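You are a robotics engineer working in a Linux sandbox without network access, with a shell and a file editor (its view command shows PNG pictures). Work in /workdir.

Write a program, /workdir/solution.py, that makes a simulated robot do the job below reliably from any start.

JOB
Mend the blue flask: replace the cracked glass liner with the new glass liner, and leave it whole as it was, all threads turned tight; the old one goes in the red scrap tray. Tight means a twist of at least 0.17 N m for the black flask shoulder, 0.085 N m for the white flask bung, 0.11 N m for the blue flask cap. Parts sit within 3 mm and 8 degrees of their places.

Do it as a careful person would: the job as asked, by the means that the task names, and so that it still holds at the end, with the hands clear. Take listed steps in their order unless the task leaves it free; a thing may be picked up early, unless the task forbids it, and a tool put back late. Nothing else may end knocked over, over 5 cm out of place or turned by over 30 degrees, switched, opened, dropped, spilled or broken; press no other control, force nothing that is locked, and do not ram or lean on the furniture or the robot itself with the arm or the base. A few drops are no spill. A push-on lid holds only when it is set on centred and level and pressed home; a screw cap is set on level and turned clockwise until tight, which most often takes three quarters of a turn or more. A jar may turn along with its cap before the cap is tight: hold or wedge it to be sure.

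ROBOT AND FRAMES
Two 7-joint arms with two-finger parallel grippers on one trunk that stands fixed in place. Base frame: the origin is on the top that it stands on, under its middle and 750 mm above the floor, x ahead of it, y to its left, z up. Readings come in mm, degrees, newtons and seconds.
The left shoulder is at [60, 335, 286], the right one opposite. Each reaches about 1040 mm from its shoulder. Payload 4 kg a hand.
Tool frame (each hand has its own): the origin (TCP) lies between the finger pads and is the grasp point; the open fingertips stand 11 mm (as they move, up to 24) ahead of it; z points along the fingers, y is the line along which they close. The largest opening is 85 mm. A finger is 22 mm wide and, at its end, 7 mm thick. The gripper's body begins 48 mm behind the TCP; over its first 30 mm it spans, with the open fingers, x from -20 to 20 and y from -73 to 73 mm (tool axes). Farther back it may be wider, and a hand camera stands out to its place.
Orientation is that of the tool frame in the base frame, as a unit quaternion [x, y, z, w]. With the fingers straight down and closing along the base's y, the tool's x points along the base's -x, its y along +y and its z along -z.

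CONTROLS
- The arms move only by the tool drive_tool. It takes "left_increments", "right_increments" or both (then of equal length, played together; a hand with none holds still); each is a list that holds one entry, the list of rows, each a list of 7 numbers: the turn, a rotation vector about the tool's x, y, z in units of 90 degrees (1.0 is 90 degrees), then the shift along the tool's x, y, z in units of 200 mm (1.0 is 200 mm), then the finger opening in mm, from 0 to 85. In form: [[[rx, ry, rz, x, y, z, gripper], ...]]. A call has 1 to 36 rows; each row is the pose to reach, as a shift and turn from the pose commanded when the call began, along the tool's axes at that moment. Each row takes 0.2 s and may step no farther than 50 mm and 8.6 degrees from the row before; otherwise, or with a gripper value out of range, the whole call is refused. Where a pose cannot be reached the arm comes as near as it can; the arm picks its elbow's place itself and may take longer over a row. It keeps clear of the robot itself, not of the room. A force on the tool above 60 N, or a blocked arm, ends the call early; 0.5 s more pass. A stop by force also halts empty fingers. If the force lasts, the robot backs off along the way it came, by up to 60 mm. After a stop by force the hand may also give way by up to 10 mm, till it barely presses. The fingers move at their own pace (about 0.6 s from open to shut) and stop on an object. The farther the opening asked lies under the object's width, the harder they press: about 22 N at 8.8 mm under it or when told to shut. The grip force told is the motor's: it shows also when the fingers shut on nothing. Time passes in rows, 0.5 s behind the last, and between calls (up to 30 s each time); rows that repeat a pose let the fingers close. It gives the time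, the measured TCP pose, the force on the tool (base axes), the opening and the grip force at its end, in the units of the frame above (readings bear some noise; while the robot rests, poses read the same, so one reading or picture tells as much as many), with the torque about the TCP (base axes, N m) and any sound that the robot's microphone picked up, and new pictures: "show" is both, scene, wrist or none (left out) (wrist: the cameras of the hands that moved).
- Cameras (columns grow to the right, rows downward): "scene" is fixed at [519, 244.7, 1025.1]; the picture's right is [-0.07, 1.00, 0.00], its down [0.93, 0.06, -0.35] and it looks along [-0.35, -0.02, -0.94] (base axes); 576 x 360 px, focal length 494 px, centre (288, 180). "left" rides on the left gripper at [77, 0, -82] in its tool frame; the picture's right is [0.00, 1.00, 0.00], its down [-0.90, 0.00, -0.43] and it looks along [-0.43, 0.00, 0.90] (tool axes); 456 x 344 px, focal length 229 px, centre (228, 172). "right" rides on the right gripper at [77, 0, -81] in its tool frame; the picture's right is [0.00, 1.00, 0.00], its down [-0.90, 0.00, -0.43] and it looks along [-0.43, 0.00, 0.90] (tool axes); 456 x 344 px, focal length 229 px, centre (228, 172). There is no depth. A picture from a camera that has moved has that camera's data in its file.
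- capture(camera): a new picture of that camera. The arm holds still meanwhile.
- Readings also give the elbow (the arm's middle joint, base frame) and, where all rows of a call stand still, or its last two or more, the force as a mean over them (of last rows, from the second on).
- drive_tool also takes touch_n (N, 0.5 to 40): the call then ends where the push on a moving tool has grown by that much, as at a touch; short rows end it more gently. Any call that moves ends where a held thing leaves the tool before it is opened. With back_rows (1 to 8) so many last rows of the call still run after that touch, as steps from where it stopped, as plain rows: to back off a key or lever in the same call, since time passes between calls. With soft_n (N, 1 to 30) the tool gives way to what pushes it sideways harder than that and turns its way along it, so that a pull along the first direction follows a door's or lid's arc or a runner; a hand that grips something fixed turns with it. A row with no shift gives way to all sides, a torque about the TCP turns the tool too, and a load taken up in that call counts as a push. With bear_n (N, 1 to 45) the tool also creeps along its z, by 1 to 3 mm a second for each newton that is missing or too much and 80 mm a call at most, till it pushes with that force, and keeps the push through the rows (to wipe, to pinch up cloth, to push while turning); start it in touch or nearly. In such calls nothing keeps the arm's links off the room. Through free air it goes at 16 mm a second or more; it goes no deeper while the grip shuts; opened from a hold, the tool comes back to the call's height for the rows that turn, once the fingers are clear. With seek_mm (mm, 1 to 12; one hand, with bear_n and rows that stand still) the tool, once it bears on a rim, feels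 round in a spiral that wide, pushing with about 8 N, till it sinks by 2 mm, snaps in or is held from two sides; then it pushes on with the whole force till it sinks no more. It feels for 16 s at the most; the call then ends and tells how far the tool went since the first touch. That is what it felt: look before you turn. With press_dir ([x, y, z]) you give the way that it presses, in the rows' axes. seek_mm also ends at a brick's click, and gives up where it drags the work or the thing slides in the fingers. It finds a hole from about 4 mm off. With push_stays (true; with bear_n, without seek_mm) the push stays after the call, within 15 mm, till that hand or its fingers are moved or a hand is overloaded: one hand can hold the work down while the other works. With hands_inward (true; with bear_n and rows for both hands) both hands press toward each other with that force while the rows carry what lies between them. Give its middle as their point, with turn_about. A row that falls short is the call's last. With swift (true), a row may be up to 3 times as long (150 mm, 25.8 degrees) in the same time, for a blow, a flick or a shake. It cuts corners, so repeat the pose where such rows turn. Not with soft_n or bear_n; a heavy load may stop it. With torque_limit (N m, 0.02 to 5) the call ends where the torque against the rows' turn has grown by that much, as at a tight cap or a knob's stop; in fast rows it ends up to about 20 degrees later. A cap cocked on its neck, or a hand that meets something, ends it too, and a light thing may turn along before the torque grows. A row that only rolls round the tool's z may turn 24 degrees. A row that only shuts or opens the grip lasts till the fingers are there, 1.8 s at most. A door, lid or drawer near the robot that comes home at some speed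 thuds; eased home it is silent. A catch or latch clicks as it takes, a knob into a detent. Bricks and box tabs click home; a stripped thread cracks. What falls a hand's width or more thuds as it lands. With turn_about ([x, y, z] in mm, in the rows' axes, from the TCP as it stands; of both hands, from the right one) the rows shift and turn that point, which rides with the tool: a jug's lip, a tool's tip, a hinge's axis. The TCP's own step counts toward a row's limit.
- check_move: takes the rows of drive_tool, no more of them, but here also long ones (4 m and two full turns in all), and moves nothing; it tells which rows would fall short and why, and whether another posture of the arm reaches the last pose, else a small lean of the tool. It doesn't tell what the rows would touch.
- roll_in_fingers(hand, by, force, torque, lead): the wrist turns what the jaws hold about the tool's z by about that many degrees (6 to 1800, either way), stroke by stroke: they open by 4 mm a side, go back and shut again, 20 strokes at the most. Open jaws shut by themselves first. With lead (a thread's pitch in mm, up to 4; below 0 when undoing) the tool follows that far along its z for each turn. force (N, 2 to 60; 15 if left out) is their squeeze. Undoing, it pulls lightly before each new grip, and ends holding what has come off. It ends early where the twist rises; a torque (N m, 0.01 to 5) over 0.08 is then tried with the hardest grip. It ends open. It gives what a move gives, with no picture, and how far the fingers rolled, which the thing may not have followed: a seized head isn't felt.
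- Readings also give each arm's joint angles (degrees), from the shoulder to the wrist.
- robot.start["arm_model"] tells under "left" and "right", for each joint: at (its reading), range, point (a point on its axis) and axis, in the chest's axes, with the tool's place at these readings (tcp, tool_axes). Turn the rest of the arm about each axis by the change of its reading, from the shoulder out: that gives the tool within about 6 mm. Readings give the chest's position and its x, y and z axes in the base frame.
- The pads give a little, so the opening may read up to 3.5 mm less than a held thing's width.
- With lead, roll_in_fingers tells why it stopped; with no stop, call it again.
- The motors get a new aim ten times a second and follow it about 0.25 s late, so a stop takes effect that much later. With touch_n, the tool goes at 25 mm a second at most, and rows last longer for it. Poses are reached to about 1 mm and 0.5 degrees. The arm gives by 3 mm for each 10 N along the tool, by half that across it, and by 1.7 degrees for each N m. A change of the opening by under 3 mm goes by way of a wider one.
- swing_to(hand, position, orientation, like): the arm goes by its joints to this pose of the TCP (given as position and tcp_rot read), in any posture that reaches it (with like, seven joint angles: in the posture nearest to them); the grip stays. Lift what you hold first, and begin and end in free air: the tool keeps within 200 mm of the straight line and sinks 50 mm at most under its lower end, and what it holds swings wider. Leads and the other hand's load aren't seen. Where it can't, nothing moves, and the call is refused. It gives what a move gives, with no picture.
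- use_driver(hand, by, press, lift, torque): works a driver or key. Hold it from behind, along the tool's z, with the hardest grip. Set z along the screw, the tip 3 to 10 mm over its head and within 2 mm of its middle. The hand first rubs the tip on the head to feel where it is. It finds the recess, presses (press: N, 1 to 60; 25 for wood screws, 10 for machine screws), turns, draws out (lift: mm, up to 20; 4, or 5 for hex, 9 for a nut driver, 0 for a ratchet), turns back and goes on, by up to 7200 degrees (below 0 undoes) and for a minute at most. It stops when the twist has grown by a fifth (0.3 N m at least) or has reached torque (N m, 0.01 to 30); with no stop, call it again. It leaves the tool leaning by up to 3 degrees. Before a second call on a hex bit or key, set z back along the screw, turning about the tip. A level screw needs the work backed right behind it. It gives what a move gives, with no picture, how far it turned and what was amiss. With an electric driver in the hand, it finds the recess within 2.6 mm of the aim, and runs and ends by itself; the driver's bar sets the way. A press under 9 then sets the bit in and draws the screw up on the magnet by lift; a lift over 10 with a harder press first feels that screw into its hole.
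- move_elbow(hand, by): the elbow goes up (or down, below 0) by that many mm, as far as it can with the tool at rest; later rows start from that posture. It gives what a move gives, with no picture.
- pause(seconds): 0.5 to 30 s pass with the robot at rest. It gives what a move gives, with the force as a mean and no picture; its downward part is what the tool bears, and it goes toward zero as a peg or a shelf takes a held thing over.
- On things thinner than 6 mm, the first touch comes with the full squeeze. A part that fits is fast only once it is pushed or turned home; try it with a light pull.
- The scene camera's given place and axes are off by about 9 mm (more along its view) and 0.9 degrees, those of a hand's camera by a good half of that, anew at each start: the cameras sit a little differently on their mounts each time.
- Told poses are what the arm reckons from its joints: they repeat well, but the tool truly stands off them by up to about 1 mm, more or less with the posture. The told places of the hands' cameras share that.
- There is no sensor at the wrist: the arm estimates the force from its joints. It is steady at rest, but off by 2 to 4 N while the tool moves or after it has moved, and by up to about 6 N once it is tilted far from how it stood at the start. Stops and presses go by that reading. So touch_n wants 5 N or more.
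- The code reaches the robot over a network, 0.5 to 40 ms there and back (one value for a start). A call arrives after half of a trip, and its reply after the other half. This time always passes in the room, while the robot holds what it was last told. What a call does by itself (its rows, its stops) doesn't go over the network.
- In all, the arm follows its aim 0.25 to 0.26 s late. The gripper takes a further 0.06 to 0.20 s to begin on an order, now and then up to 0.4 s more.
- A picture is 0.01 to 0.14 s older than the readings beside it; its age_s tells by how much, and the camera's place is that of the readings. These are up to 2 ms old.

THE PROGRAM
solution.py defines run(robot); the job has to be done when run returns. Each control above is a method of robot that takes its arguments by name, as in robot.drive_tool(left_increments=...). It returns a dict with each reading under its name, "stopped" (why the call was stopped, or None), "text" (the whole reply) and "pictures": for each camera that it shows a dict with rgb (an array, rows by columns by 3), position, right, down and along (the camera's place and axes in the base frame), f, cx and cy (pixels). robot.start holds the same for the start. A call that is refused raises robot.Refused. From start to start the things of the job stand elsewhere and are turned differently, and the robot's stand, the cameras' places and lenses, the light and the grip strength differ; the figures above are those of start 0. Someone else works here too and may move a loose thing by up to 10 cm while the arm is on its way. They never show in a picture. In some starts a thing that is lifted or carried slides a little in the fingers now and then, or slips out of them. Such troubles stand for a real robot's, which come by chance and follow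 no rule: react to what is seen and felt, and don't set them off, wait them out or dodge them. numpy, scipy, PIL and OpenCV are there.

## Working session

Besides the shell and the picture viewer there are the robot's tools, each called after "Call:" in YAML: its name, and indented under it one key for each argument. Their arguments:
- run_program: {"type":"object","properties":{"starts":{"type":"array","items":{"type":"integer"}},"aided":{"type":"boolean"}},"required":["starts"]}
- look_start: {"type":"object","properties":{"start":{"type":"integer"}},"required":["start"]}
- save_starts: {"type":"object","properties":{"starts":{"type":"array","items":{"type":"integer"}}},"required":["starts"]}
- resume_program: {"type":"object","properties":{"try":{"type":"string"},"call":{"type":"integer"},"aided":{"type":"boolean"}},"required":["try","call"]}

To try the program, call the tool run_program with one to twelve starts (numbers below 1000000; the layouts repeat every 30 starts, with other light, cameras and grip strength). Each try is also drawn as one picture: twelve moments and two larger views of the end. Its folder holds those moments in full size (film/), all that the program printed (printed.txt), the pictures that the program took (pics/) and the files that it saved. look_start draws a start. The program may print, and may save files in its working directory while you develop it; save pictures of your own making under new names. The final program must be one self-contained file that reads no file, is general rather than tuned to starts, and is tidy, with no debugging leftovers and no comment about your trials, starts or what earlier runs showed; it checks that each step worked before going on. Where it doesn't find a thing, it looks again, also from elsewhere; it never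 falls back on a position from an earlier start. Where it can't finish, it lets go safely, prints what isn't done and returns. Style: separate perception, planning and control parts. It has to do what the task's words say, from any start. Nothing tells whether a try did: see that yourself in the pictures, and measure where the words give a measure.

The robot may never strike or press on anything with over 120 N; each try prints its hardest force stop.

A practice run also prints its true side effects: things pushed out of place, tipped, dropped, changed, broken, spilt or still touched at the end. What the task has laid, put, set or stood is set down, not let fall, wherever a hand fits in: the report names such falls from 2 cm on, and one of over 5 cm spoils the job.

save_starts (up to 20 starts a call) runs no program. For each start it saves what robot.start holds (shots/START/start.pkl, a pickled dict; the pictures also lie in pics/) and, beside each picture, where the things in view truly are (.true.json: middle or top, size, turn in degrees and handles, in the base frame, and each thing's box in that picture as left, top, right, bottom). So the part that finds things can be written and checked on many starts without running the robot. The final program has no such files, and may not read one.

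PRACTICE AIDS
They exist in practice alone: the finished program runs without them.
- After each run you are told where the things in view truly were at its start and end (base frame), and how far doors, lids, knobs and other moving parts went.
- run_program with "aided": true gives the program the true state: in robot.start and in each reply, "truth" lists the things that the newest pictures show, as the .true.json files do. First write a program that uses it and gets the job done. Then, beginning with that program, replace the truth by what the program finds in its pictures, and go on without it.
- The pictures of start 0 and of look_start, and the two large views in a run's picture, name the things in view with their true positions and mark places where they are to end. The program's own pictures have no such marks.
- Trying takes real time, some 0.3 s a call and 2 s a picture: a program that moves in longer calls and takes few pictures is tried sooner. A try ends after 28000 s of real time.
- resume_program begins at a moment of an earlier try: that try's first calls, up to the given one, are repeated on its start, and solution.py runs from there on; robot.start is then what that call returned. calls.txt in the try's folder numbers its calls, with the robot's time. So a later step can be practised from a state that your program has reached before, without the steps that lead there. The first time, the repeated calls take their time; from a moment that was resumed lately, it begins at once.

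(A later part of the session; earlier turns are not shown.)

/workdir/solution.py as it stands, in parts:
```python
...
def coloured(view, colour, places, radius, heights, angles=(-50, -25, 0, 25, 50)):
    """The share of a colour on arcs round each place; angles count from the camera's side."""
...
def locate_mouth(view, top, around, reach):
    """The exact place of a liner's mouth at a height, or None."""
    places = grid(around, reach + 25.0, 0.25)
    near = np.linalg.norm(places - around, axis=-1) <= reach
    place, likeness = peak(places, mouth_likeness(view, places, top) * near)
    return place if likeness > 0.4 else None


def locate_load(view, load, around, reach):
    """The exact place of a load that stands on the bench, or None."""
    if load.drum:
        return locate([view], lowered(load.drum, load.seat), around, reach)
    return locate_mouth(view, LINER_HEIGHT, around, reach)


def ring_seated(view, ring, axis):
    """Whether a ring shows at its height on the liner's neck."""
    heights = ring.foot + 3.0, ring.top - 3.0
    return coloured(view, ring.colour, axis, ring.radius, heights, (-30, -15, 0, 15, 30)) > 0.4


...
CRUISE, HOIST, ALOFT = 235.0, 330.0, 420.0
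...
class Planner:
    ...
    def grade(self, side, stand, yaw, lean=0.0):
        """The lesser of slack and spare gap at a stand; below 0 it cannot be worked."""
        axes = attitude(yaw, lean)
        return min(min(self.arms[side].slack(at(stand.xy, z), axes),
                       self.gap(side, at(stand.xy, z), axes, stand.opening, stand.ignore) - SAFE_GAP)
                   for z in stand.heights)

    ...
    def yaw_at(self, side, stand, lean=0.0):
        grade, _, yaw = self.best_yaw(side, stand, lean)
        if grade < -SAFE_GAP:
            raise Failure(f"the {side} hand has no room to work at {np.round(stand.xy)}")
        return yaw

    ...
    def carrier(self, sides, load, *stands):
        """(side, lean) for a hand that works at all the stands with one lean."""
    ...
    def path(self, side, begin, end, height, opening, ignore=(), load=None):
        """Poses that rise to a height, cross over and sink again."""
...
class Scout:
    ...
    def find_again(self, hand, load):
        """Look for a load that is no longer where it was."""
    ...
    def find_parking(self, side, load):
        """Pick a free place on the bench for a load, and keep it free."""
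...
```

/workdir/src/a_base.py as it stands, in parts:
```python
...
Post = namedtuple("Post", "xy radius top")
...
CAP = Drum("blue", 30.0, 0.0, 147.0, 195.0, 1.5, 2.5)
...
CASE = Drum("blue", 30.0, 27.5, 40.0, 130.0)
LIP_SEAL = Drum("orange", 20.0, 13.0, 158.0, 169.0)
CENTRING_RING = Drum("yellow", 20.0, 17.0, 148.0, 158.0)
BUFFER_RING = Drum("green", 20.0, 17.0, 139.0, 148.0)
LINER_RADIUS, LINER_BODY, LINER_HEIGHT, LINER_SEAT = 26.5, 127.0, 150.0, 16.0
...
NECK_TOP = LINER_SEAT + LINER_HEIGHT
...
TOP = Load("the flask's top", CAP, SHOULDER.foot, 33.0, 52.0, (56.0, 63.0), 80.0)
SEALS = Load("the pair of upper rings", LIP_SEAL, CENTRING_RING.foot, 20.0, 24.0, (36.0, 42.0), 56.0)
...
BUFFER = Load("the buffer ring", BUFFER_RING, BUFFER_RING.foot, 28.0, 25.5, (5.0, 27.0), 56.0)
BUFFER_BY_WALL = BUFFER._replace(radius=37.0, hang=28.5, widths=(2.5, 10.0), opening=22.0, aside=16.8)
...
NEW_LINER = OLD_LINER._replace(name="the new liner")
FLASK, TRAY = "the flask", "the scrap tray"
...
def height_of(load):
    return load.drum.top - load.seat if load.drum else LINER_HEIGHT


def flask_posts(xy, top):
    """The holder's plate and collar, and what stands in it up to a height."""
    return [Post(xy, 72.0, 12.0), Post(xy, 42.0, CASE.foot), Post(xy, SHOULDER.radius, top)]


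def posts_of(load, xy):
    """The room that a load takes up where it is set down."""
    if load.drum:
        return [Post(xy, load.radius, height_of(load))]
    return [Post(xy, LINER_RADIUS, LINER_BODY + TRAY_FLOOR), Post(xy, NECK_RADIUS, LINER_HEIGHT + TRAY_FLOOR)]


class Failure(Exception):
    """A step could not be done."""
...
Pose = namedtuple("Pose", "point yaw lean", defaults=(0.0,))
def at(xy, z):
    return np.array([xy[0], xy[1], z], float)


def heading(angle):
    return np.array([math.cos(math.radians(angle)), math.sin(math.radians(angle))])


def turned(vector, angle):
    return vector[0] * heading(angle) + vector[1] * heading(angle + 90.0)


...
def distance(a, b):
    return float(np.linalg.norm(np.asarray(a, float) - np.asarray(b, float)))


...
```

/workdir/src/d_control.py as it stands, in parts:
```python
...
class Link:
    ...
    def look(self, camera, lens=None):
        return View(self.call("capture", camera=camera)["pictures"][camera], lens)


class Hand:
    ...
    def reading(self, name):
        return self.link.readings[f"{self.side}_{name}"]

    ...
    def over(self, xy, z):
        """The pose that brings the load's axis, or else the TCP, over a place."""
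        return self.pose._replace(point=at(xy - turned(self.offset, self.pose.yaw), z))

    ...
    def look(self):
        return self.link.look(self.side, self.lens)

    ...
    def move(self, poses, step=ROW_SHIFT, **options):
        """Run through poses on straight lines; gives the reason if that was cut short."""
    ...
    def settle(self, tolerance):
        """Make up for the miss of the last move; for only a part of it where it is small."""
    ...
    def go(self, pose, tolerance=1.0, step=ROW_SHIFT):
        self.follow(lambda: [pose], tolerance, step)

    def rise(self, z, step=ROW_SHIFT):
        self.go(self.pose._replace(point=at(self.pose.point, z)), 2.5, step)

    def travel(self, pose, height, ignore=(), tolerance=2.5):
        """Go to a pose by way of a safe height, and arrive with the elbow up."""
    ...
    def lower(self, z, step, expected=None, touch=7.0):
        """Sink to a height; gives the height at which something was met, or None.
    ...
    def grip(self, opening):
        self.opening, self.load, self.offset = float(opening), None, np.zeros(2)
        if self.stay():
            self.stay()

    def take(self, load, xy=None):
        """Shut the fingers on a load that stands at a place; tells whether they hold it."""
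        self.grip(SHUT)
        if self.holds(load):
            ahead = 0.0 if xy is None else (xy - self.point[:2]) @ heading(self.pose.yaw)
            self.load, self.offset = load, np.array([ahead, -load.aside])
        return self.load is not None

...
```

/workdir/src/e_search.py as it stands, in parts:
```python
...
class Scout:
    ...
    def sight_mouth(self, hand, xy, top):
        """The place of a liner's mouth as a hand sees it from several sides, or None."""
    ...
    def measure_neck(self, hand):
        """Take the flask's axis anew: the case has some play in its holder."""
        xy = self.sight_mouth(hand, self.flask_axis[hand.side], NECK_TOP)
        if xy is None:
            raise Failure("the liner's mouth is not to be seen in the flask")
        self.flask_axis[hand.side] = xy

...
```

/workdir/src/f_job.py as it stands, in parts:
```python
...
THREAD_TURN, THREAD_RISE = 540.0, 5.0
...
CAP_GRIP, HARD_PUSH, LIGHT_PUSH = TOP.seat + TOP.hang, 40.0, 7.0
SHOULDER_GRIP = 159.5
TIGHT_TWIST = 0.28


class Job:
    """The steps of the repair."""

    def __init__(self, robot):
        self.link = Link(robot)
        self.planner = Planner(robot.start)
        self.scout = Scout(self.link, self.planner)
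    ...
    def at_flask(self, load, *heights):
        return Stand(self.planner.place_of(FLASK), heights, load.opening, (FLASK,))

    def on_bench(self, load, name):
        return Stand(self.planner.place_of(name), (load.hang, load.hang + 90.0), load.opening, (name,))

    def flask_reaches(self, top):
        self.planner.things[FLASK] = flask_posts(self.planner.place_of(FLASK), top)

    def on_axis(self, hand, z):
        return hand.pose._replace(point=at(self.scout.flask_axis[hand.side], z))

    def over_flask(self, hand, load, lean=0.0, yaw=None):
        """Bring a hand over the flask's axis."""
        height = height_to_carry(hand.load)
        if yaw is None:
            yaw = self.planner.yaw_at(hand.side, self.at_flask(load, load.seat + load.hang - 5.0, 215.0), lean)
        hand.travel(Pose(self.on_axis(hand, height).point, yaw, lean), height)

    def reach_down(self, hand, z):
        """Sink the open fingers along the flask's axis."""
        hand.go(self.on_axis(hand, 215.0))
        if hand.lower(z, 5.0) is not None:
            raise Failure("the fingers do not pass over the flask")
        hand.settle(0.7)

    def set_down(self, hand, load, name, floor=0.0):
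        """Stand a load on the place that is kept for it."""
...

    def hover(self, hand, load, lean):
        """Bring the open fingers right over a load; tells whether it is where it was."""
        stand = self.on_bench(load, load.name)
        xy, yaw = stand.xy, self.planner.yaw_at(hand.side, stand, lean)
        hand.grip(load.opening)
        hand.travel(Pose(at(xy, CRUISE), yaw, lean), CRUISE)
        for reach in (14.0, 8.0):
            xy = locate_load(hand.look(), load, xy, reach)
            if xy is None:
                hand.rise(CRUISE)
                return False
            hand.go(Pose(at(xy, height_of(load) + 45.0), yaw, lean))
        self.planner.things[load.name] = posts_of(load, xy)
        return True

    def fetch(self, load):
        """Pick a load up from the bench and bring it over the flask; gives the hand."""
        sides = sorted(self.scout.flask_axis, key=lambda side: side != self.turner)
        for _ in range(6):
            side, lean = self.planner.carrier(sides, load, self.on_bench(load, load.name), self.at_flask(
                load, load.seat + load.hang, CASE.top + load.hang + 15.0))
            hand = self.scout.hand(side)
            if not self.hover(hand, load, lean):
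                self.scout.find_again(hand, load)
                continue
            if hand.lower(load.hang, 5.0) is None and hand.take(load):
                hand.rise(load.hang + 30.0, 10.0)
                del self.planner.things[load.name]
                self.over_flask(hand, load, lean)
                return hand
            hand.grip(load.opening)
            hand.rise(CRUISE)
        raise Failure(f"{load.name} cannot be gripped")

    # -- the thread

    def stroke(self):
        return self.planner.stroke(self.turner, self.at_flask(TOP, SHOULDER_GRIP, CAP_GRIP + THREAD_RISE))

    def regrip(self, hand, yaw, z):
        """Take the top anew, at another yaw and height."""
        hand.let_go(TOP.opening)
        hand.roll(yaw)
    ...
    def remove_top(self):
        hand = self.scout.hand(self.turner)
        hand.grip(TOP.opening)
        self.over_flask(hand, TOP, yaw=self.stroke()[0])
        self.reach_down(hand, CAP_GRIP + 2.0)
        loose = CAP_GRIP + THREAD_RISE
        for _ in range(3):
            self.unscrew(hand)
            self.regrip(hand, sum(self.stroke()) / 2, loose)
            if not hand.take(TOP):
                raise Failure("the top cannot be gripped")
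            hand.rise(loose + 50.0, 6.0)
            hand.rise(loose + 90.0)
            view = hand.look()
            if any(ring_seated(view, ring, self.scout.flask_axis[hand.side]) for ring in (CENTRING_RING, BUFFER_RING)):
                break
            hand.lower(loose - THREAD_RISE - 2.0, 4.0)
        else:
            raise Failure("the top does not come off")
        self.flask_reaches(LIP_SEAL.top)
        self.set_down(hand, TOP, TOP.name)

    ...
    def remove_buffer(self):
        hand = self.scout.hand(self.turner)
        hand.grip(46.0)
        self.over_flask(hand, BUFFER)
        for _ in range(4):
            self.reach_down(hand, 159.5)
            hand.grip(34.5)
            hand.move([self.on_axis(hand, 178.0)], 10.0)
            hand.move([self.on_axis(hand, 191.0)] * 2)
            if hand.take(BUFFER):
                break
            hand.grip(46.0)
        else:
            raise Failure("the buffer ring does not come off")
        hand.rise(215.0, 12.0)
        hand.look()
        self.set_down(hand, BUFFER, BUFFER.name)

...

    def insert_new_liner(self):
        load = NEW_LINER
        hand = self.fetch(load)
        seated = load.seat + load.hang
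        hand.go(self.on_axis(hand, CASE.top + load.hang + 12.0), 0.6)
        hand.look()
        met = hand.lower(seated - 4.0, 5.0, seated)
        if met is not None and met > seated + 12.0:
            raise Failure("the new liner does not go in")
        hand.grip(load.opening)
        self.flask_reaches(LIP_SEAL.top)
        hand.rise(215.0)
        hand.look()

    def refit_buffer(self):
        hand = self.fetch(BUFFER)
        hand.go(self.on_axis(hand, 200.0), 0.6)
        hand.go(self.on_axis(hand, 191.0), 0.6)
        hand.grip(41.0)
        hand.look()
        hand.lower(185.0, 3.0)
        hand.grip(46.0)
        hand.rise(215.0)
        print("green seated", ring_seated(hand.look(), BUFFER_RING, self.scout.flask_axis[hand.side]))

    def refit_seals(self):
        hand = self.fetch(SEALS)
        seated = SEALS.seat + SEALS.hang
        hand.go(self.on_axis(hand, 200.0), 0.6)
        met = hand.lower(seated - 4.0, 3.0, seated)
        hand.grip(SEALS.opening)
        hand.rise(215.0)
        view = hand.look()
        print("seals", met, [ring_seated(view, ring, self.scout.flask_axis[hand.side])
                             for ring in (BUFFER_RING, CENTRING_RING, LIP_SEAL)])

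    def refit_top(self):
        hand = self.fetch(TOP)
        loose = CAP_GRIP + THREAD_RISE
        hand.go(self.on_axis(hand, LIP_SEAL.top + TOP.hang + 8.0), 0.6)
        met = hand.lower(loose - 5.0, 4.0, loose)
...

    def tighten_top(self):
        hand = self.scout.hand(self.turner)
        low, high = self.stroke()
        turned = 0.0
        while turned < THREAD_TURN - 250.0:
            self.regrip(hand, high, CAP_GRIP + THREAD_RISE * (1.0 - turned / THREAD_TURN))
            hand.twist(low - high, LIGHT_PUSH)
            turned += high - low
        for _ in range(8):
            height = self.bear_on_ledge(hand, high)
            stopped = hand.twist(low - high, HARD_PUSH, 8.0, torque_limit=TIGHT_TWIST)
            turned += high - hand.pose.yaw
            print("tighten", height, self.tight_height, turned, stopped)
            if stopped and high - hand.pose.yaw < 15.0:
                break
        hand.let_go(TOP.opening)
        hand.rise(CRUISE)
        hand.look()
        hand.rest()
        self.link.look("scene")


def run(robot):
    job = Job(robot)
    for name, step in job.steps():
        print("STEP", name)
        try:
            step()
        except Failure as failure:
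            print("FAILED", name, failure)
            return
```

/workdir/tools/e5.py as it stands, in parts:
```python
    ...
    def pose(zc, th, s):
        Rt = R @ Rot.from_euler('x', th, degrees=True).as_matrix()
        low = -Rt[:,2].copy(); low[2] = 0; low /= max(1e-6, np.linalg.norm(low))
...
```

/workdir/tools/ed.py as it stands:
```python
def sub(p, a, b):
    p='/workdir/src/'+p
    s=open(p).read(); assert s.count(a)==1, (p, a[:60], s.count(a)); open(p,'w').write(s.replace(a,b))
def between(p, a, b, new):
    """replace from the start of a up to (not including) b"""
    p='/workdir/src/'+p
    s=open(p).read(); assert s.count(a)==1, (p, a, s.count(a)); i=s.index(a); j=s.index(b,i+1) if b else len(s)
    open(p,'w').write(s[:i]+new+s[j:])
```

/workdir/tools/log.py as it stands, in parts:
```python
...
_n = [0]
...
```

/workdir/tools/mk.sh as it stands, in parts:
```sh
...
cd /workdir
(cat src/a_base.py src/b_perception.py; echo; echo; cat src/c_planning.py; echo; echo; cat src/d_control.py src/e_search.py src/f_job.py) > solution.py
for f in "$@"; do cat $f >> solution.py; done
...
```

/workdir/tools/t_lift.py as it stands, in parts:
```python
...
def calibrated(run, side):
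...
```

```bash
cd /workdir && PYTHONPATH=tools python - <<'P'
from ed import *
sub('a_base.py','def turned(vector','def rotated(vector')
sub('d_control.py','xy - turned(self.offset','xy - rotated(self.offset')
sub('a_base.py','''def flask_posts(xy, top):''','''def span_of(load):
    """The width that the open fingers take up round a load's axis."""
    return load.opening + 2.0 * load.aside


def flask_posts(xy, top):''')
sub('f_job.py','''TIGHT_TWIST = 0.28
''','''TIGHT_TWIST = 0.28
# Offsets at which a part that catches on an edge is tried again, the nearest first.
HOPS = [radius * heading(angle + 30.0 * (radius == 2.3))
        for radius in (1.3, 2.3, 3.0) for angle in (0, 180, 60, 240, 120, 300)]
# The way of the buffer ring across the neck, along and across the hand's yaw: its far
# side rests on the rim while the gripped side dips, catches the neck and centres it.
HOOKING = [(0, 3), (0, 1.5), (0, 0), (-1, -1), (1, -1.5), (-1, -2), (1, -2.5), (0, -3), (0, -3)]
FINGERTIPS = 23.0       # how far the nearly shut fingers reach beyond the TCP
''')
sub('f_job.py','heights, load.opening, (FLASK,))','heights, span_of(load), (FLASK,))')
sub('f_job.py','(load.hang, load.hang + 90.0), load.opening, (name,))','(load.hang, load.hang + 90.0), span_of(load), (name,))')
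between('f_job.py','    def on_axis(','    def over_flask','''    def axis(self, hand):
        return self.scout.flask_axis[hand.side]

    def on_axis(self, hand, z):
        return hand.over(self.axis(hand), z)

''')
sub('f_job.py','hand.travel(Pose(self.on_axis(hand, height).point, yaw, lean), height)','hand.travel(Pose(at(self.axis(hand), height), yaw, lean), height)')
sub('f_job.py','        hand.settle(0.7)\n','        hand.settle(1.0)\n')
between('f_job.py','    def hover(','    # -- the thread','''    def hover(self, hand, load, lean):
        """Bring the open fingers over a load; gives its exact place, or None if it has gone."""
        stand = self.on_bench(load, load.name)
        xy, yaw = stand.xy, self.planner.yaw_at(hand.side, stand, lean)
        hand.grip(span_of(load))
        sighted = None if load.drum else self.scout.sight_mouth(hand, xy, LINER_HEIGHT)
        hand.travel(Pose(at(xy, CRUISE), yaw, lean), CRUISE)
        for reach, z in ((14.0, CRUISE), (8.0, height_of(load) + 45.0)):
            hand.go(Pose(at(xy, z), yaw, lean), 2.5)
            xy = locate_load(hand.look(), load, xy, reach)
            if xy is None:
                return None
        print("DBG hover", load.name, xy.round(1), sighted)
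        return sighted if sighted is not None and distance(sighted, xy) < 5.0 else xy

    def pick_up(self, hand, load, xy):
        """Grip a load from the hover over it, and lift it; tells whether that worked."""
        self.planner.things[load.name] = posts_of(load, xy)
        if load.aside:
            hand.grip(load.opening)
        hand.go(hand.over(xy + rotated((0.0, load.aside), hand.pose.yaw), height_of(load) + 35.0))
        if hand.lower(load.hang, 5.0) is not None:
            return False
        hand.settle(0.8)
        if not hand.take(load, xy):
            return False
        hand.rise(load.hang + 30.0, 10.0)
        del self.planner.things[load.name]
        return True

    def fetch(self, load):
        """Pick a load up from the bench and bring it over the flask; gives the hand."""
        sides = sorted(self.scout.flask_axis, key=lambda side: side != self.turner)
        measured = set()
        for _ in range(6):
            side, lean = self.planner.carrier(sides, load, self.on_bench(load, load.name), self.at_flask(
                load, load.seat + load.hang, CASE.top + load.hang + 15.0))
            hand = self.scout.hand(side)
            if load in (BUFFER_BY_WALL, SEALS) and side not in measured:
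                self.scout.measure_neck(hand)
                measured.add(side)
                print("DBG neck", self.axis(hand).round(1))
            xy = self.hover(hand, load, lean)
            if xy is not None and self.pick_up(hand, load, xy):
                self.over_flask(hand, load, lean)
                return hand
            hand.grip(span_of(load))
            hand.rise(CRUISE)
            if xy is None:
                self.scout.find_again(hand, load)
        raise Failure(f"{load.name} cannot be gripped")

    def insert(self, hand, begin, seated, play):
        """Lower the load into its seat; where its edge catches, try a little to each side."""
        for hop in [np.zeros(2)] + HOPS:
            hand.go(hand.over(self.axis(hand) + hop, begin), 0.8, 5.0)
            met = hand.lower(seated - 5.0, 4.0, seated)
            print("DBG insert", hop.round(1), met)
            if met is None or met < seated + play:
                return
            begin = met + 5.0
            hand.rise(begin, 5.0)
        raise Failure(f"{hand.load.name} does not go home")

    def press_home(self, hand, ring, opening, turn):
        """Push a ring down the neck with the fingertips; tells whether it is then at its height."""
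        stand = self.at_flask(SEALS, SEALS.seat + SEALS.hang)
        yaw = self.planner.yaw_at(hand.side, stand)
        yaw += max((turn, -turn), key=lambda by: self.planner.grade(hand.side, stand, yaw + by))
        home = ring.top + FINGERTIPS
        hand.grip(opening)
        self.over_flask(hand, SEALS, yaw=yaw)
        hand.go(self.on_axis(hand, 205.0), 0.7)
        met = hand.lower(home - 5.0, 3.0, home, touch=10.0)
        print("DBG press", ring.colour, met, home)
        hand.rise(215.0, 12.0)
        hand.grip(SEALS.opening)
        return met is None or met < home + 1.5

''')
sub('f_job.py','ring_seated(view, ring, self.scout.flask_axis[hand.side]) for ring in (CENTRING_RING, BUFFER_RING)','ring_seated(view, ring, self.axis(hand)) for ring in (CENTRING_RING, BUFFER_RING)')
sub('f_job.py','''            hand.move([self.on_axis(hand, 191.0)] * 2)
            if hand.take(BUFFER):
                break
            hand.grip(46.0)
''','''            for z in (191.0, 194.0, 197.0):
                hand.move([self.on_axis(hand, z)] * 2)
                if hand.take(BUFFER) or hand.reading("grip_width") < BUFFER.widths[0]:
                    break
                hand.grip(34.5)
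            if hand.load:
                break
            hand.grip(46.0)
''')
between('f_job.py','    def insert_new_liner(','    def tighten_top','''    def insert_new_liner(self):
        load = NEW_LINER
        hand = self.fetch(load)
        hand.look()
        self.insert(hand, CASE.top + load.hang + 10.0, load.seat + load.hang, 12.0)
        hand.grip(load.opening)
        self.flask_reaches(LIP_SEAL.top)
        hand.rise(215.0)

    def refit_buffer(self):
        hand = self.fetch(BUFFER_BY_WALL)
        way = [self.axis(hand) + rotated(offset, hand.pose.yaw) for offset in HOOKING]
        rim = NECK_TOP + FINGERTIPS + 1.0
        hand.go(hand.over(way[0], rim + 7.0), 0.7)
        hand.look()
        met = hand.lower(rim - 3.0, 2.0, rim, touch=6.0)
        print("DBG hook", met)
        hand.move([hand.over(xy, np.clip(met or 0.0, rim - 0.7, rim + 0.7) + 0.7) for xy in way], 2.0)
        hand.look()
        hand.grip(16.0)
        hand.rise(215.0, 12.0)
        hand.grip(BUFFER.opening)
        for turn in (0.0, 60.0, 30.0, None):
            if ring_seated(hand.look(), BUFFER_RING, self.axis(hand)):
                return
            if turn is not None:
                self.scout.measure_neck(hand)
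                self.press_home(hand, BUFFER_RING, 36.5, turn)
        raise Failure("the buffer ring does not slide down the neck")

    def refit_seals(self):
        seated = SEALS.seat + SEALS.hang
        for _ in range(5):
            hand = self.fetch(SEALS)
            hand.go(self.on_axis(hand, NECK_TOP + SEALS.hang + 3.5), 0.5)
            hand.look()
            met = hand.lower(seated - 5.0, 2.0, seated)
            print("DBG seals", met)
            if met is None or met < seated + 2.5:
                break
            hand.rise(215.0, 6.0)
            self.scout.find_parking(hand.side, SEALS)
            self.set_down(hand, SEALS, SEALS.name)
        else:
            raise Failure("the upper rings do not go on the neck")
        hand.grip(SEALS.opening)
        hand.rise(215.0)
        hand.look()
        if not any(self.press_home(hand, LIP_SEAL, 27.0, turn) for turn in (0.0, 60.0, 30.0)):
            raise Failure("the lip seal does not sit down on the neck")
        view = hand.look()
        print("DBG rings", [bool(ring_seated(view, ring, self.axis(hand))) for ring in (BUFFER_RING, CENTRING_RING, LIP_SEAL)])

    def refit_top(self):
        hand = self.fetch(TOP)
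        self.insert(hand, LIP_SEAL.top + TOP.hang + 8.0, CAP_GRIP + THREAD_RISE, 3.0)
        hand.grip(TOP.opening)
        hand.look()
        self.flask_reaches(CAP.top + THREAD_RISE)

''')
sub('f_job.py','print("tighten", height, self.tight_height, turned, stopped)','print("DBG tighten", height, self.tight_height, turned, stopped, hand.reading("wrist_torque"))')
P
cat >> tools/log.py <<'P'
import pickle as _pk
def _save(job, k):
    sc = job.scout
    st = dict(things={n: [tuple(p) for p in g] for n, g in job.planner.things.items()}, clutter=job.planner.clutter.astype(np.float32),
              axis=sc.flask_axis, job={a: v for a, v in vars(job).items() if a not in ('link', 'planner', 'scout')},
              hands={s: dict(err=h.lens.error, opening=h.opening, at_rest=h.at_rest, aim=h.aim, pose=tuple(h.pose)) for s, h in sc.hands.items()}, call=_n[0])
    _pk.dump(st, open(f'state{k}.pkl', 'wb'))
_steps = Job.steps
FIRST = 0
def _steps_logged(job):
    def wrap(k, name, f):
        def g():
            _save(job, k); print('STEP', k, name, 'after call', _n[0]); return f()
        return g
    return [(name, wrap(k, name, f)) for k, (name, f) in enumerate(_steps(job))][FIRST:]
Job.steps = _steps_logged
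P
PYTHONPATH=tools python - <<'P'
from ed import *
sub('f_job.py','        print("STEP", name)\n','')
P
cat > tools/mkres.py <<'P'
"""mkres.py RUN START STEP : solution that goes on from a saved step; prints the call to resume from"""
import sys,pickle,base64,zlib,subprocess
run,start,k=sys.argv[1:4]
raw=open(f'/workdir/runs/{run}_start{start}/state{k}.pkl','rb').read()
subprocess.run(['/workdir/tools/mk.sh','tools/log.py'])
open('/workdir/solution.py','a').write(f'''
import base64 as _b, zlib as _z
_st = _pk.loads(_z.decompress(_b.b64decode({base64.b64encode(zlib.compress(raw))!r})))
FIRST = {k}; _n[0] = _st['call']
_init = Job.__init__
def _resumed(job, robot):
    _init(job, robot)
    job.planner.things = {{n: [Post(*p) for p in g] for n, g in _st['things'].items()}}
    job.planner.clutter = _st['clutter'].astype(float); job.scout.flask_axis = _st['axis']; vars(job).update(_st['job'])
    job.scout.map_clutter = lambda: None; job.scout.overview = [None]
    for s, d in _st['hands'].items():
        h = job.scout.hands[s]; h.lens.error, h.opening, h.at_rest, h.aim, h.pose = d['err'], d['opening'], d['at_rest'], d['aim'], Pose(*d['pose'])
Job.__init__ = _resumed
''' + (open(sys.argv[4]).read() if len(sys.argv)>4 else ''))
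print('resume at call', pickle.loads(raw)['call'])
P
cat > tools/t_seat.py <<'P'
import sys; sys.path.insert(0,'/workdir/tools')
from t_lift import *
xy,vs=calibrated('runs/035_start8','left'); lens=vs[0].lens
for n in (193,221,248):
    v=load(f'runs/044_start8/pics/{n}_left.png',lens)
    print(n,coloured(v,'green',np.array([175.,649.5]),20.,(142,145),(-30,-15,0,15,30)), locate_mouth(v,166.,np.array([175.,649.]),14.))
P
python tools/t_seat.py; tools/mk.sh tools/log.py; ls tools
```

```text
193 0.99790925 [176.5 650. ]
221 1.0 [176.25 651.  ]
248 0.029793164 [176.75 650.75]
1535 solution.py
base.py
cols.py
crops.py
e1.py
e2.py
e3.py
e4.py
e5.py
e6.py
e7.py
e8.py
ed.py
kin.py
lay.py
log.py
mk.sh
mkexp.sh
mkres.py
mont.py
off.py
p.sh
q.sh
s1.py
s2.py
t_cal.py
t_cal2.py
t_flask.py
t_lift.py
t_map.py
t_model.py
t_mouth.py
t_neck.py
t_plan.py
t_rep.py
t_seat.py
tri.py
```

Call:
run_program:
  starts: [8,0,22]
  aided: true

```text
start 8: the program ran to its end; ended at 257 s after 130 calls; force stops 0; side effects: fl cup is still touched; picture: runs/048_start8/film.png
truly, at the start (base frame, mm): new glass liner middle [58.0, 685.0, 75.0], turned 60.0 degrees; black flask shoulder middle [175.0, 650.0, 146.0], turned 90.0 degrees; blue flask cap middle [175.0, 650.0, 171.0], turned 90.0 degrees; scrap tray top [270.0, 355.0, 4.0], turned 115.0 degrees; address label middle [144.0, 120.0, 75.0], turned 90.0 degrees; brown mailer right inner wall middle [233.0, -19.0, 2.0], turned to 0.0 degrees (shut 90.0, open 0.0); brown mailer right front ear middle [329.0, -107.0, 2.0], turned to -0.0 degrees (shut 90.0, open 0.0); brown mailer right wall top middle [233.0, -57.0, 2.0], turned to 0.0 degrees (shut 90.0, open 0.0); brown mailer right outer wall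 middle [233.0, -96.0, 2.0], turned to 0.0 degrees (shut 90.0, open 0.0); label feeder middle [104.0, 120.0, 38.0], turned 90.0 degrees; blue flask case middle [175.0, 650.0, 69.0], turned 90.0 degrees; brown mailer front wall middle [330.0, -230.0, 2.0], turned to 0.0 degrees (shut 90.0, open 0.0); flask leaflet middle [-104.0, 533.0, 133.0], turned 89.0 degrees; brown mailer right back ear middle [137.0, -107.0, 2.0], turned to 0.0 degrees (shut 90.0, open 0.0); brown mailer middle [233.0, -230.0, 2.0], turned 90.0 degrees
truly, at the end (base frame, mm): new glass liner middle [58.0, 685.0, 75.0], turned 60.0 degrees; black flask shoulder middle [176.0, 651.0, 151.0], turned 86.0 degrees; blue flask cap middle [176.0, 651.0, 178.0], turned -135.0 degrees; scrap tray top [270.0, 355.0, 4.0], turned 115.0 degrees; blue flask case middle [176.0, 650.0, 69.0], turned 128.0 degrees; flask leaflet middle [-104.0, 533.0, 133.0], turned 89.0 degrees; red scrap tray middle [270.0, 355.0, 18.0], turned 115.0 degrees; red stopper box middle [215.0, -570.0, 14.0], turned 174.0 degrees
truly, parts that move: brown mailer right inner wall turns from 90 (shut) to 0 (open) degrees: 0 at the start, 0 to 0 on the way, 0 at the end; brown mailer right front ear turns from 90 (shut) to 0 (open) degrees: -0 at the start, -0 to -0 on the way, -0 at the end; brown mailer right wall top turns from 90 (shut) to 0 (open) degrees: 0 at the start, 0 to 0 on the way, 0 at the end; brown mailer right outer wall turns from 90 (shut) to 0 (open) degrees: 0 at the start, 0 to 0 on the way, 0 at the end; brown mailer front wall turns from 90 (shut) to 0 (open) degrees: 0 at the start, 0 to 0 on the way, 0 at the end; brown mailer right back ear turns from 90 (shut) to 0 (open) degrees: 0 at the start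, 0 to 0 on the way, 0 at the end; brown mailer left outer wall turns from 90 (shut) to 0 (open) degrees: 0 at the start, 0 to 0 on the way, 0 at the end; brown mailer left front ear turns from 90 (shut) to 0 (open) degrees: -0 at the start, -0 to -0 on the way, -0 at the end
 p=[175.9, 649.6, 170.4] yaw=-170 tilt=0.5 F=[-1.0, 0.7, 2.4] w=80.0  
#107 [213.3] l n=2  p=[174.8, 649.6, 164.3] yaw=-170 tilt=0.4 F=[-0.3, 0.2, 2.6] w=80.0  
#108 [214.9] l n=1  p=[174.8, 649.4, 164.3] yaw=-170 tilt=0.3 F=[-0.4, 0.6, 2.6] w=64.9  
#109 [218.5] l n=10 {'bear_n': 7.0} p=[175.2, 649.8, 164.3] yaw=-50 tilt=0.6 F=[-3.1, 0.7, 6.1] w=64.9  
#110 [219.8] l n=1  p=[174.9, 649.8, 164.3] yaw=-50 tilt=0.5 F=[-2.6, 1.3, 0.8] w=80.4  
#111 [222.4] l n=7  p=[175.1, 649.4, 169.4] yaw=-170 tilt=0.1 F=[-1.8, 0.5, 1.1] w=80.4  
#112 [223.3] l n=2  p=[175.2, 649.2, 164.8] yaw=-170 tilt=0.2 F=[-1.5, 1.5, 2.4] w=80.4  
#113 [224.9] l n=1  p=[175.3, 649.6, 165.3] yaw=-170 tilt=0.1 F=[-2.2, 1.6, 1.3] w=62.4  
#114 [228.5] l n=10 {'bear_n': 7.0} p=[175.8, 650.0, 165.5] yaw=-50 tilt=0.3 F=[-1.6, 0.8, 6.4] w=62.4  
#115 [230.1] l n=1  p=[175.7, 650.0, 165.5] yaw=-50 tilt=0.2 F=[-2.6, 1.8, 1.8] w=80.0  
#116 [232.6] l n=7  p=[175.8, 649.4, 171.2] yaw=-170 tilt=0.1 F=[-1.2, 0.0, 2.7] w=79.6  
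#117 [233.5] l n=2  p=[176.0, 649.7, 164.4] yaw=-170 tilt=0.1 F=[-2.3, 0.5, 2.0] w=79.6  
#118 [235.1] l n=1  p=[175.9, 649.5, 165.0] yaw=-170 tilt=0.0 F=[-1.8, -0.2, 1.9] w=63.6  
#119 [238.9] l n=10 {'bear_n': 7.0} p=[175.8, 650.8, 165.5] yaw=-50 tilt=0.2 F=[-1.4, 1.3, 6.5] w=63.2  
#120 [240.2] l n=1  p=[175.5, 650.7, 165.5] yaw=-49 tilt=0.3 F=[-2.0, 1.0, 0.9] w=80.4  
#121 [241.8] l n=5  p=[175.4, 649.9, 171.1] yaw=-110 tilt=0.1 F=[-1.2, 1.0, 0.8] w=80.4  
#122 [242.7] l n=2  p=[176.4, 649.0, 177.0] yaw=-110 tilt=0.5 F=[-1.2, 0.1, 0.1] w=80.4  
#123 [244.3] l n=1  p=[176.2, 649.1, 177.0] yaw=-110 tilt=0.5 F=[-0.7, 0.1, 0.1] w=60.1  
#124 [245.0] l n=1  p=[176.2, 649.1, 177.0] yaw=-110 tilt=0.5 F=[-0.6, 0.4, 0.2] w=60.1  
#125 [247.6] l n=10  p=[175.9, 648.6, 226.9] yaw=-110 tilt=0.5 F=[-1.2, 0.7, -3.4] w=60.1  
#126 [248.5] l n=2  p=[175.9, 648.7, 266.9] yaw=-110 tilt=0.5 F=[-0.3, 1.4, -2.3] w=60.1  
#127 look left new:[58,685,75]y60t0 shoulder:[176,650,241]y86t0 cap:[176,650,267]y-135t0 case:[175,650,159]y128t0 tray:[270,355,18]y115t0
#128 [254.1] l n=25 {'touch_n': 7.0} p=[175.5, 649.4, 176.9] yaw=-110 tilt=0.5 F=[-0.9, 1.6, 0.5] w=60.1 STOP the force on the tool changed by as much 
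#129 [255.0] l n=2  p=[175.6, 649.1, 181.1] yaw=-110 tilt=0.1 F=[-1.3, 1.5, -1.4] w=60.1  
#130 [256.6] l n=6 {'touch_n': 7.0} p=[175.6, 649.3, 177.1] yaw=-110 tilt=0.2 F=[-1.7, 0.9, -0.8] w=60.1 STOP the force on the tool changed by as much 
FAILED take the top off the top does not come off

start 0: the program ran to its end; ended at 554 s after 265 calls; force stops 0; side effects: none; picture: runs/048_start0/film.png
truly, at the start (base frame, mm): new glass liner middle [202.0, 464.0, 75.0], turned -29.0 degrees; black flask shoulder middle [175.0, 350.0, 146.0], turned 90.0 degrees; blue flask cap middle [175.0, 350.0, 171.0], turned 90.0 degrees; scrap tray top [153.0, 47.0, 4.0], turned 103.0 degrees
truly, at the end (base frame, mm): new glass liner middle [174.0, 351.0, 91.0], turned -57.0 degrees; green buffer ring middle [182.0, 345.0, 161.0], turned 93.0 degrees; yellow centring ring middle [117.0, 221.0, 5.0], turned 20.0 degrees; orange lip seal middle [117.0, 222.0, 16.0], turned 21.0 degrees; black flask shoulder middle [258.0, 251.0, 26.0], turned 60.0 degrees; blue flask cap middle [258.0, 251.0, 51.0], turned 60.0 degrees; cracked glass liner middle [150.0, 47.0, 79.0], turned 114.0 degrees; scrap tray top [153.0, 47.0, 4.0], turned 103.0 degrees; blue flask case middle [175.0, 351.0, 69.0], turned 96.0 degrees; flask leaflet middle [-133.0, 287.0, 133.0], turned 79.0 degrees; red scrap tray middle [153.0, 47.0, 18.0], turned 103.0 degrees
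truly, parts that move: brown mailer right outer wall turns from 90 (shut) to 0 (open) degrees: 0 at the start, 0 to 0 on the way, 0 at the end; brown mailer right inner wall turns from 90 (shut) to 0 (open) degrees: 0 at the start, 0 to 0 on the way, 0 at the end; brown mailer right wall top turns from 90 (shut) to 0 (open) degrees: 0 at the start, 0 to 0 on the way, 0 at the end
] w=39.9  
#248 [516.4] r n=2  p=[174.7, 351.1, 195.4] yaw=-120 tilt=0.2 F=[1.8, -1.2, 6.8] w=39.9  
#249 [517.3] r n=2  p=[175.1, 350.3, 195.0] yaw=-120 tilt=0.0 F=[2.0, -0.8, 7.8] w=39.9  
#250 [518.2] r n=2  p=[175.2, 350.2, 194.8] yaw=-120 tilt=0.0 F=[1.9, -1.3, 9.0] w=39.9  
#251 look right new:[174,352,91]y-59t0 green:[181,345,161]y91t54 yellow:[175,349,176]y96t5 orange:[175,349,187]y101t5 shoulder:[258,251,26]y60t0 cap:[258,251,51]y60t0 cracked:[150,47,79]y114t0 case:[174,351,69]y96t0 tray:[153,47,18]y103t0
#252 [521.3] r n=14 {'touch_n': 7.0} p=[175.1, 350.3, 178.0] yaw=-120 tilt=0.4 F=[2.0, 0.3, -0.4] w=39.6 STOP the force on the tool changed by as much 
#253 [522.3] r n=2  p=[172.1, 349.6, 181.6] yaw=-119 tilt=0.7 F=[1.8, 0.5, -1.6] w=39.6  
#254 [524.2] r n=8 {'touch_n': 7.0} p=[172.8, 349.7, 178.9] yaw=-119 tilt=0.3 F=[1.5, -0.3, -1.1] w=39.3 STOP the force on the tool changed by as much 
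DBG seals 178.9
#255 [526.4] r n=8  p=[174.1, 350.8, 214.5] yaw=-119 tilt=0.4 F=[-0.4, 2.0, -1.4] w=39.3  
#256 [533.1] r n=26  p=[118.2, 221.8, 75.0] yaw=-206 tilt=0.7 F=[-0.4, 1.0, -2.2] w=38.7  
#257 [536.9] r n=14 {'touch_n': 7.0} p=[117.8, 221.4, 23.1] yaw=-206 tilt=0.6 F=[0.3, 0.8, 0.8] w=38.7 STOP the force on the tool changed by as much 
#258 [537.9] r n=1  p=[117.8, 221.4, 23.0] yaw=-206 tilt=0.6 F=[0.7, 1.3, -0.3] w=56.1  
#259 [539.8] r n=7  p=[119.0, 222.6, 235.7] yaw=-206 tilt=0.2 F=[0.2, 2.1, -1.5] w=56.1  
#260 [544.4] r n=19  p=[174.8, 349.3, 235.3] yaw=-220 tilt=2.2 F=[1.1, 0.2, -0.4] w=56.1  
#261 look right new:[174,351,91]y-57t0 green:[182,345,161]y93t54 yellow:[117,221,5]y20t0 orange:[117,222,16]y21t0 shoulder:[258,251,26]y60t0 cap:[258,251,51]y60t0 cracked:[150,47,79]y114t0 case:[175,351,69]y96t0 tray:[153,47,18]y103t0
#262 [549.2] r n=19  p=[174.8, 349.7, 235.3] yaw=-175 tilt=2.1 F=[1.2, 0.9, -1.5] w=56.1  
#263 look right new:[174,351,91]y-57t0 green:[182,345,161]y93t54 yellow:[117,221,5]y20t0 orange:[117,222,16]y21t0 shoulder:[258,251,26]y60t0 cap:[258,251,51]y60t0 cracked:[150,47,79]y114t0 case:[175,351,69]y96t0 tray:[153,47,18]y103t0
#264 [554.0] r n=19  p=[175.2, 349.5, 235.5] yaw=-130 tilt=2.2 F=[0.7, 0.6, -1.5] w=56.1  
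#265 look right new:[174,351,91]y-57t0 green:[182,345,161]y93t54 yellow:[117,221,5]y20t0 orange:[117,222,16]y21t0 shoulder:[258,251,26]y60t0 cap:[258,251,51]y60t0 cracked:[150,47,79]y114t0 case:[175,351,69]y96t0 tray:[153,47,18]y103t0
FAILED put the upper rings back the liner's mouth is not to be seen in the flask

start 22: the program ran to its end; ended at 661 s after 306 calls; force stops 0; side effects: none; picture: runs/048_start22/film.png
truly, at the start (base frame, mm): new glass liner middle [223.0, -239.0, 75.0], turned -40.0 degrees; black flask shoulder middle [175.0, -100.0, 146.0], turned -90.0 degrees; blue flask cap middle [175.0, -100.0, 171.0], turned -90.0 degrees; scrap tray top [215.0, 142.0, 4.0], turned -63.0 degrees; flask leaflet middle [481.0, -115.0, 133.0], turned -81.0 degrees; blue flask case middle [175.0, -100.0, 69.0], turned -90.0 degrees
truly, at the end (base frame, mm): new glass liner middle [175.0, -99.0, 91.0], turned -55.0 degrees; green buffer ring middle [175.0, -99.0, 143.0], turned -86.0 degrees; yellow centring ring middle [175.0, -99.0, 153.0], turned 119.0 degrees; orange lip seal middle [175.0, -99.0, 164.0], turned 121.0 degrees; black flask shoulder middle [175.0, -99.0, 146.0], turned 44.0 degrees; blue flask cap middle [175.0, -99.0, 171.0], turned 44.0 degrees; cracked glass liner middle [216.0, 140.0, 79.0], turned 179.0 degrees; scrap tray top [215.0, 142.0, 4.0], turned -63.0 degrees; address label middle [205.0, 430.0, 75.0], turned -90.0 degrees; label feeder middle [246.0, 430.0, 38.0], turned -90.0 degrees
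F=[-1.8, 1.5, 3.7] w=60.0  
#289 [631.5] r n=1  p=[175.8, -100.1, 166.5] yaw=-176 tilt=0.1 F=[-0.7, -0.6, -0.2] w=80.0  
#290 [633.8] r n=7  p=[175.1, -101.6, 172.9] yaw=-57 tilt=0.2 F=[1.7, -1.8, 0.5] w=80.0  
#291 [634.6] r n=2  p=[176.8, -101.2, 174.4] yaw=-56 tilt=0.3 F=[-0.6, -1.0, 0.2] w=80.0  
#292 [636.3] r n=1  p=[176.8, -101.3, 174.6] yaw=-56 tilt=0.3 F=[-0.4, -0.6, 0.1] w=60.0  
#293 [638.2] r n=7 {'bear_n': 40.0} p=[176.7, -99.9, 165.7] yaw=-56 tilt=0.3 F=[-0.6, -5.1, 38.0] w=59.6  
#294 [640.8] r n=15 {'bear_n': 40.0, 'torque_limit': 0.28} p=[175.2, -98.5, 165.7] yaw=-125 tilt=0.1 F=[-2.5, -0.2, 3.7] w=59.6 STOP the torque grew by the amount asked; the 
DBG tighten 165.7 165.3 548.0588560395843 stopped in row 10 (right hand): the torque grew by the amount asked; the commanded pose is now the measured one [-0.11, -0.29, 0.13]
#295 [642.3] r n=1  p=[175.2, -98.6, 165.7] yaw=-125 tilt=0.1 F=[-1.2, 1.1, -0.6] w=80.0  
#296 [643.9] r n=5  p=[174.7, -98.5, 173.1] yaw=-56 tilt=0.5 F=[-0.9, -0.4, 1.7] w=79.6  
#297 [644.9] r n=2  p=[176.4, -101.4, 173.9] yaw=-57 tilt=0.1 F=[0.6, 0.7, 0.8] w=79.6  
#298 [646.5] r n=1  p=[176.6, -101.2, 174.1] yaw=-57 tilt=0.1 F=[0.8, 0.8, 0.8] w=59.6  
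#299 [648.4] r n=7 {'bear_n': 40.0} p=[176.4, -99.9, 164.7] yaw=-56 tilt=0.2 F=[1.1, -7.4, 41.9] w=59.1  
#300 [649.2] r n=15 {'bear_n': 40.0, 'torque_limit': 0.28} p=[176.1, -100.4, 165.4] yaw=-59 tilt=0.4 F=[1.7, -1.2, 3.3] w=59.1 STOP the torque grew by the amount asked; the 
DBG tighten 164.7 165.3 550.3578715829143 stopped in row 2 (right hand): the torque grew by the amount asked; the commanded pose is now the measured one [-0.03, 0.21, 0.05]
#301 [650.4] r n=1  p=[175.4, -100.4, 164.3] yaw=-59 tilt=0.3 F=[1.5, -1.4, -0.1] w=80.5  
#302 [651.5] r n=3  p=[175.2, -101.0, 233.9] yaw=-59 tilt=0.1 F=[-0.5, -1.1, 0.2] w=80.5  
#303 look right new:[175,-99,91]y-55t0 green:[175,-99,143]y-86t0 yellow:[175,-99,153]y119t0 orange:[175,-99,164]y121t0 shoulder:[175,-99,146]y44t0 cap:[175,-99,171]y44t0 cracked:[216,140,79]y179t0 case:[175,-99,69]y-93t0 tray:[215,142,18]y-63t0
#304 [659.0] r n=35  p=[258.0, -528.9, 447.6] yaw=-225 tilt=0.2 F=[-2.4, 0.3, 0.8] w=80.5  
#305 [661.0] move_r n=0 {'by': 49.5920045992043} p=[258.2, -528.8, 447.6] yaw=-225 tilt=0.2 F=[-0.3, -0.1, -0.5] w=80.5  
#306 look scene new:[175,-99,91]y-55t0 green:[175,-99,143]y-86t0 yellow:[175,-99,153]y119t0 orange:[175,-99,164]y121t0 shoulder:[175,-99,146]y44t0 cap:[175,-99,171]y44t0 cracked:[216,140,79]y179t0
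```

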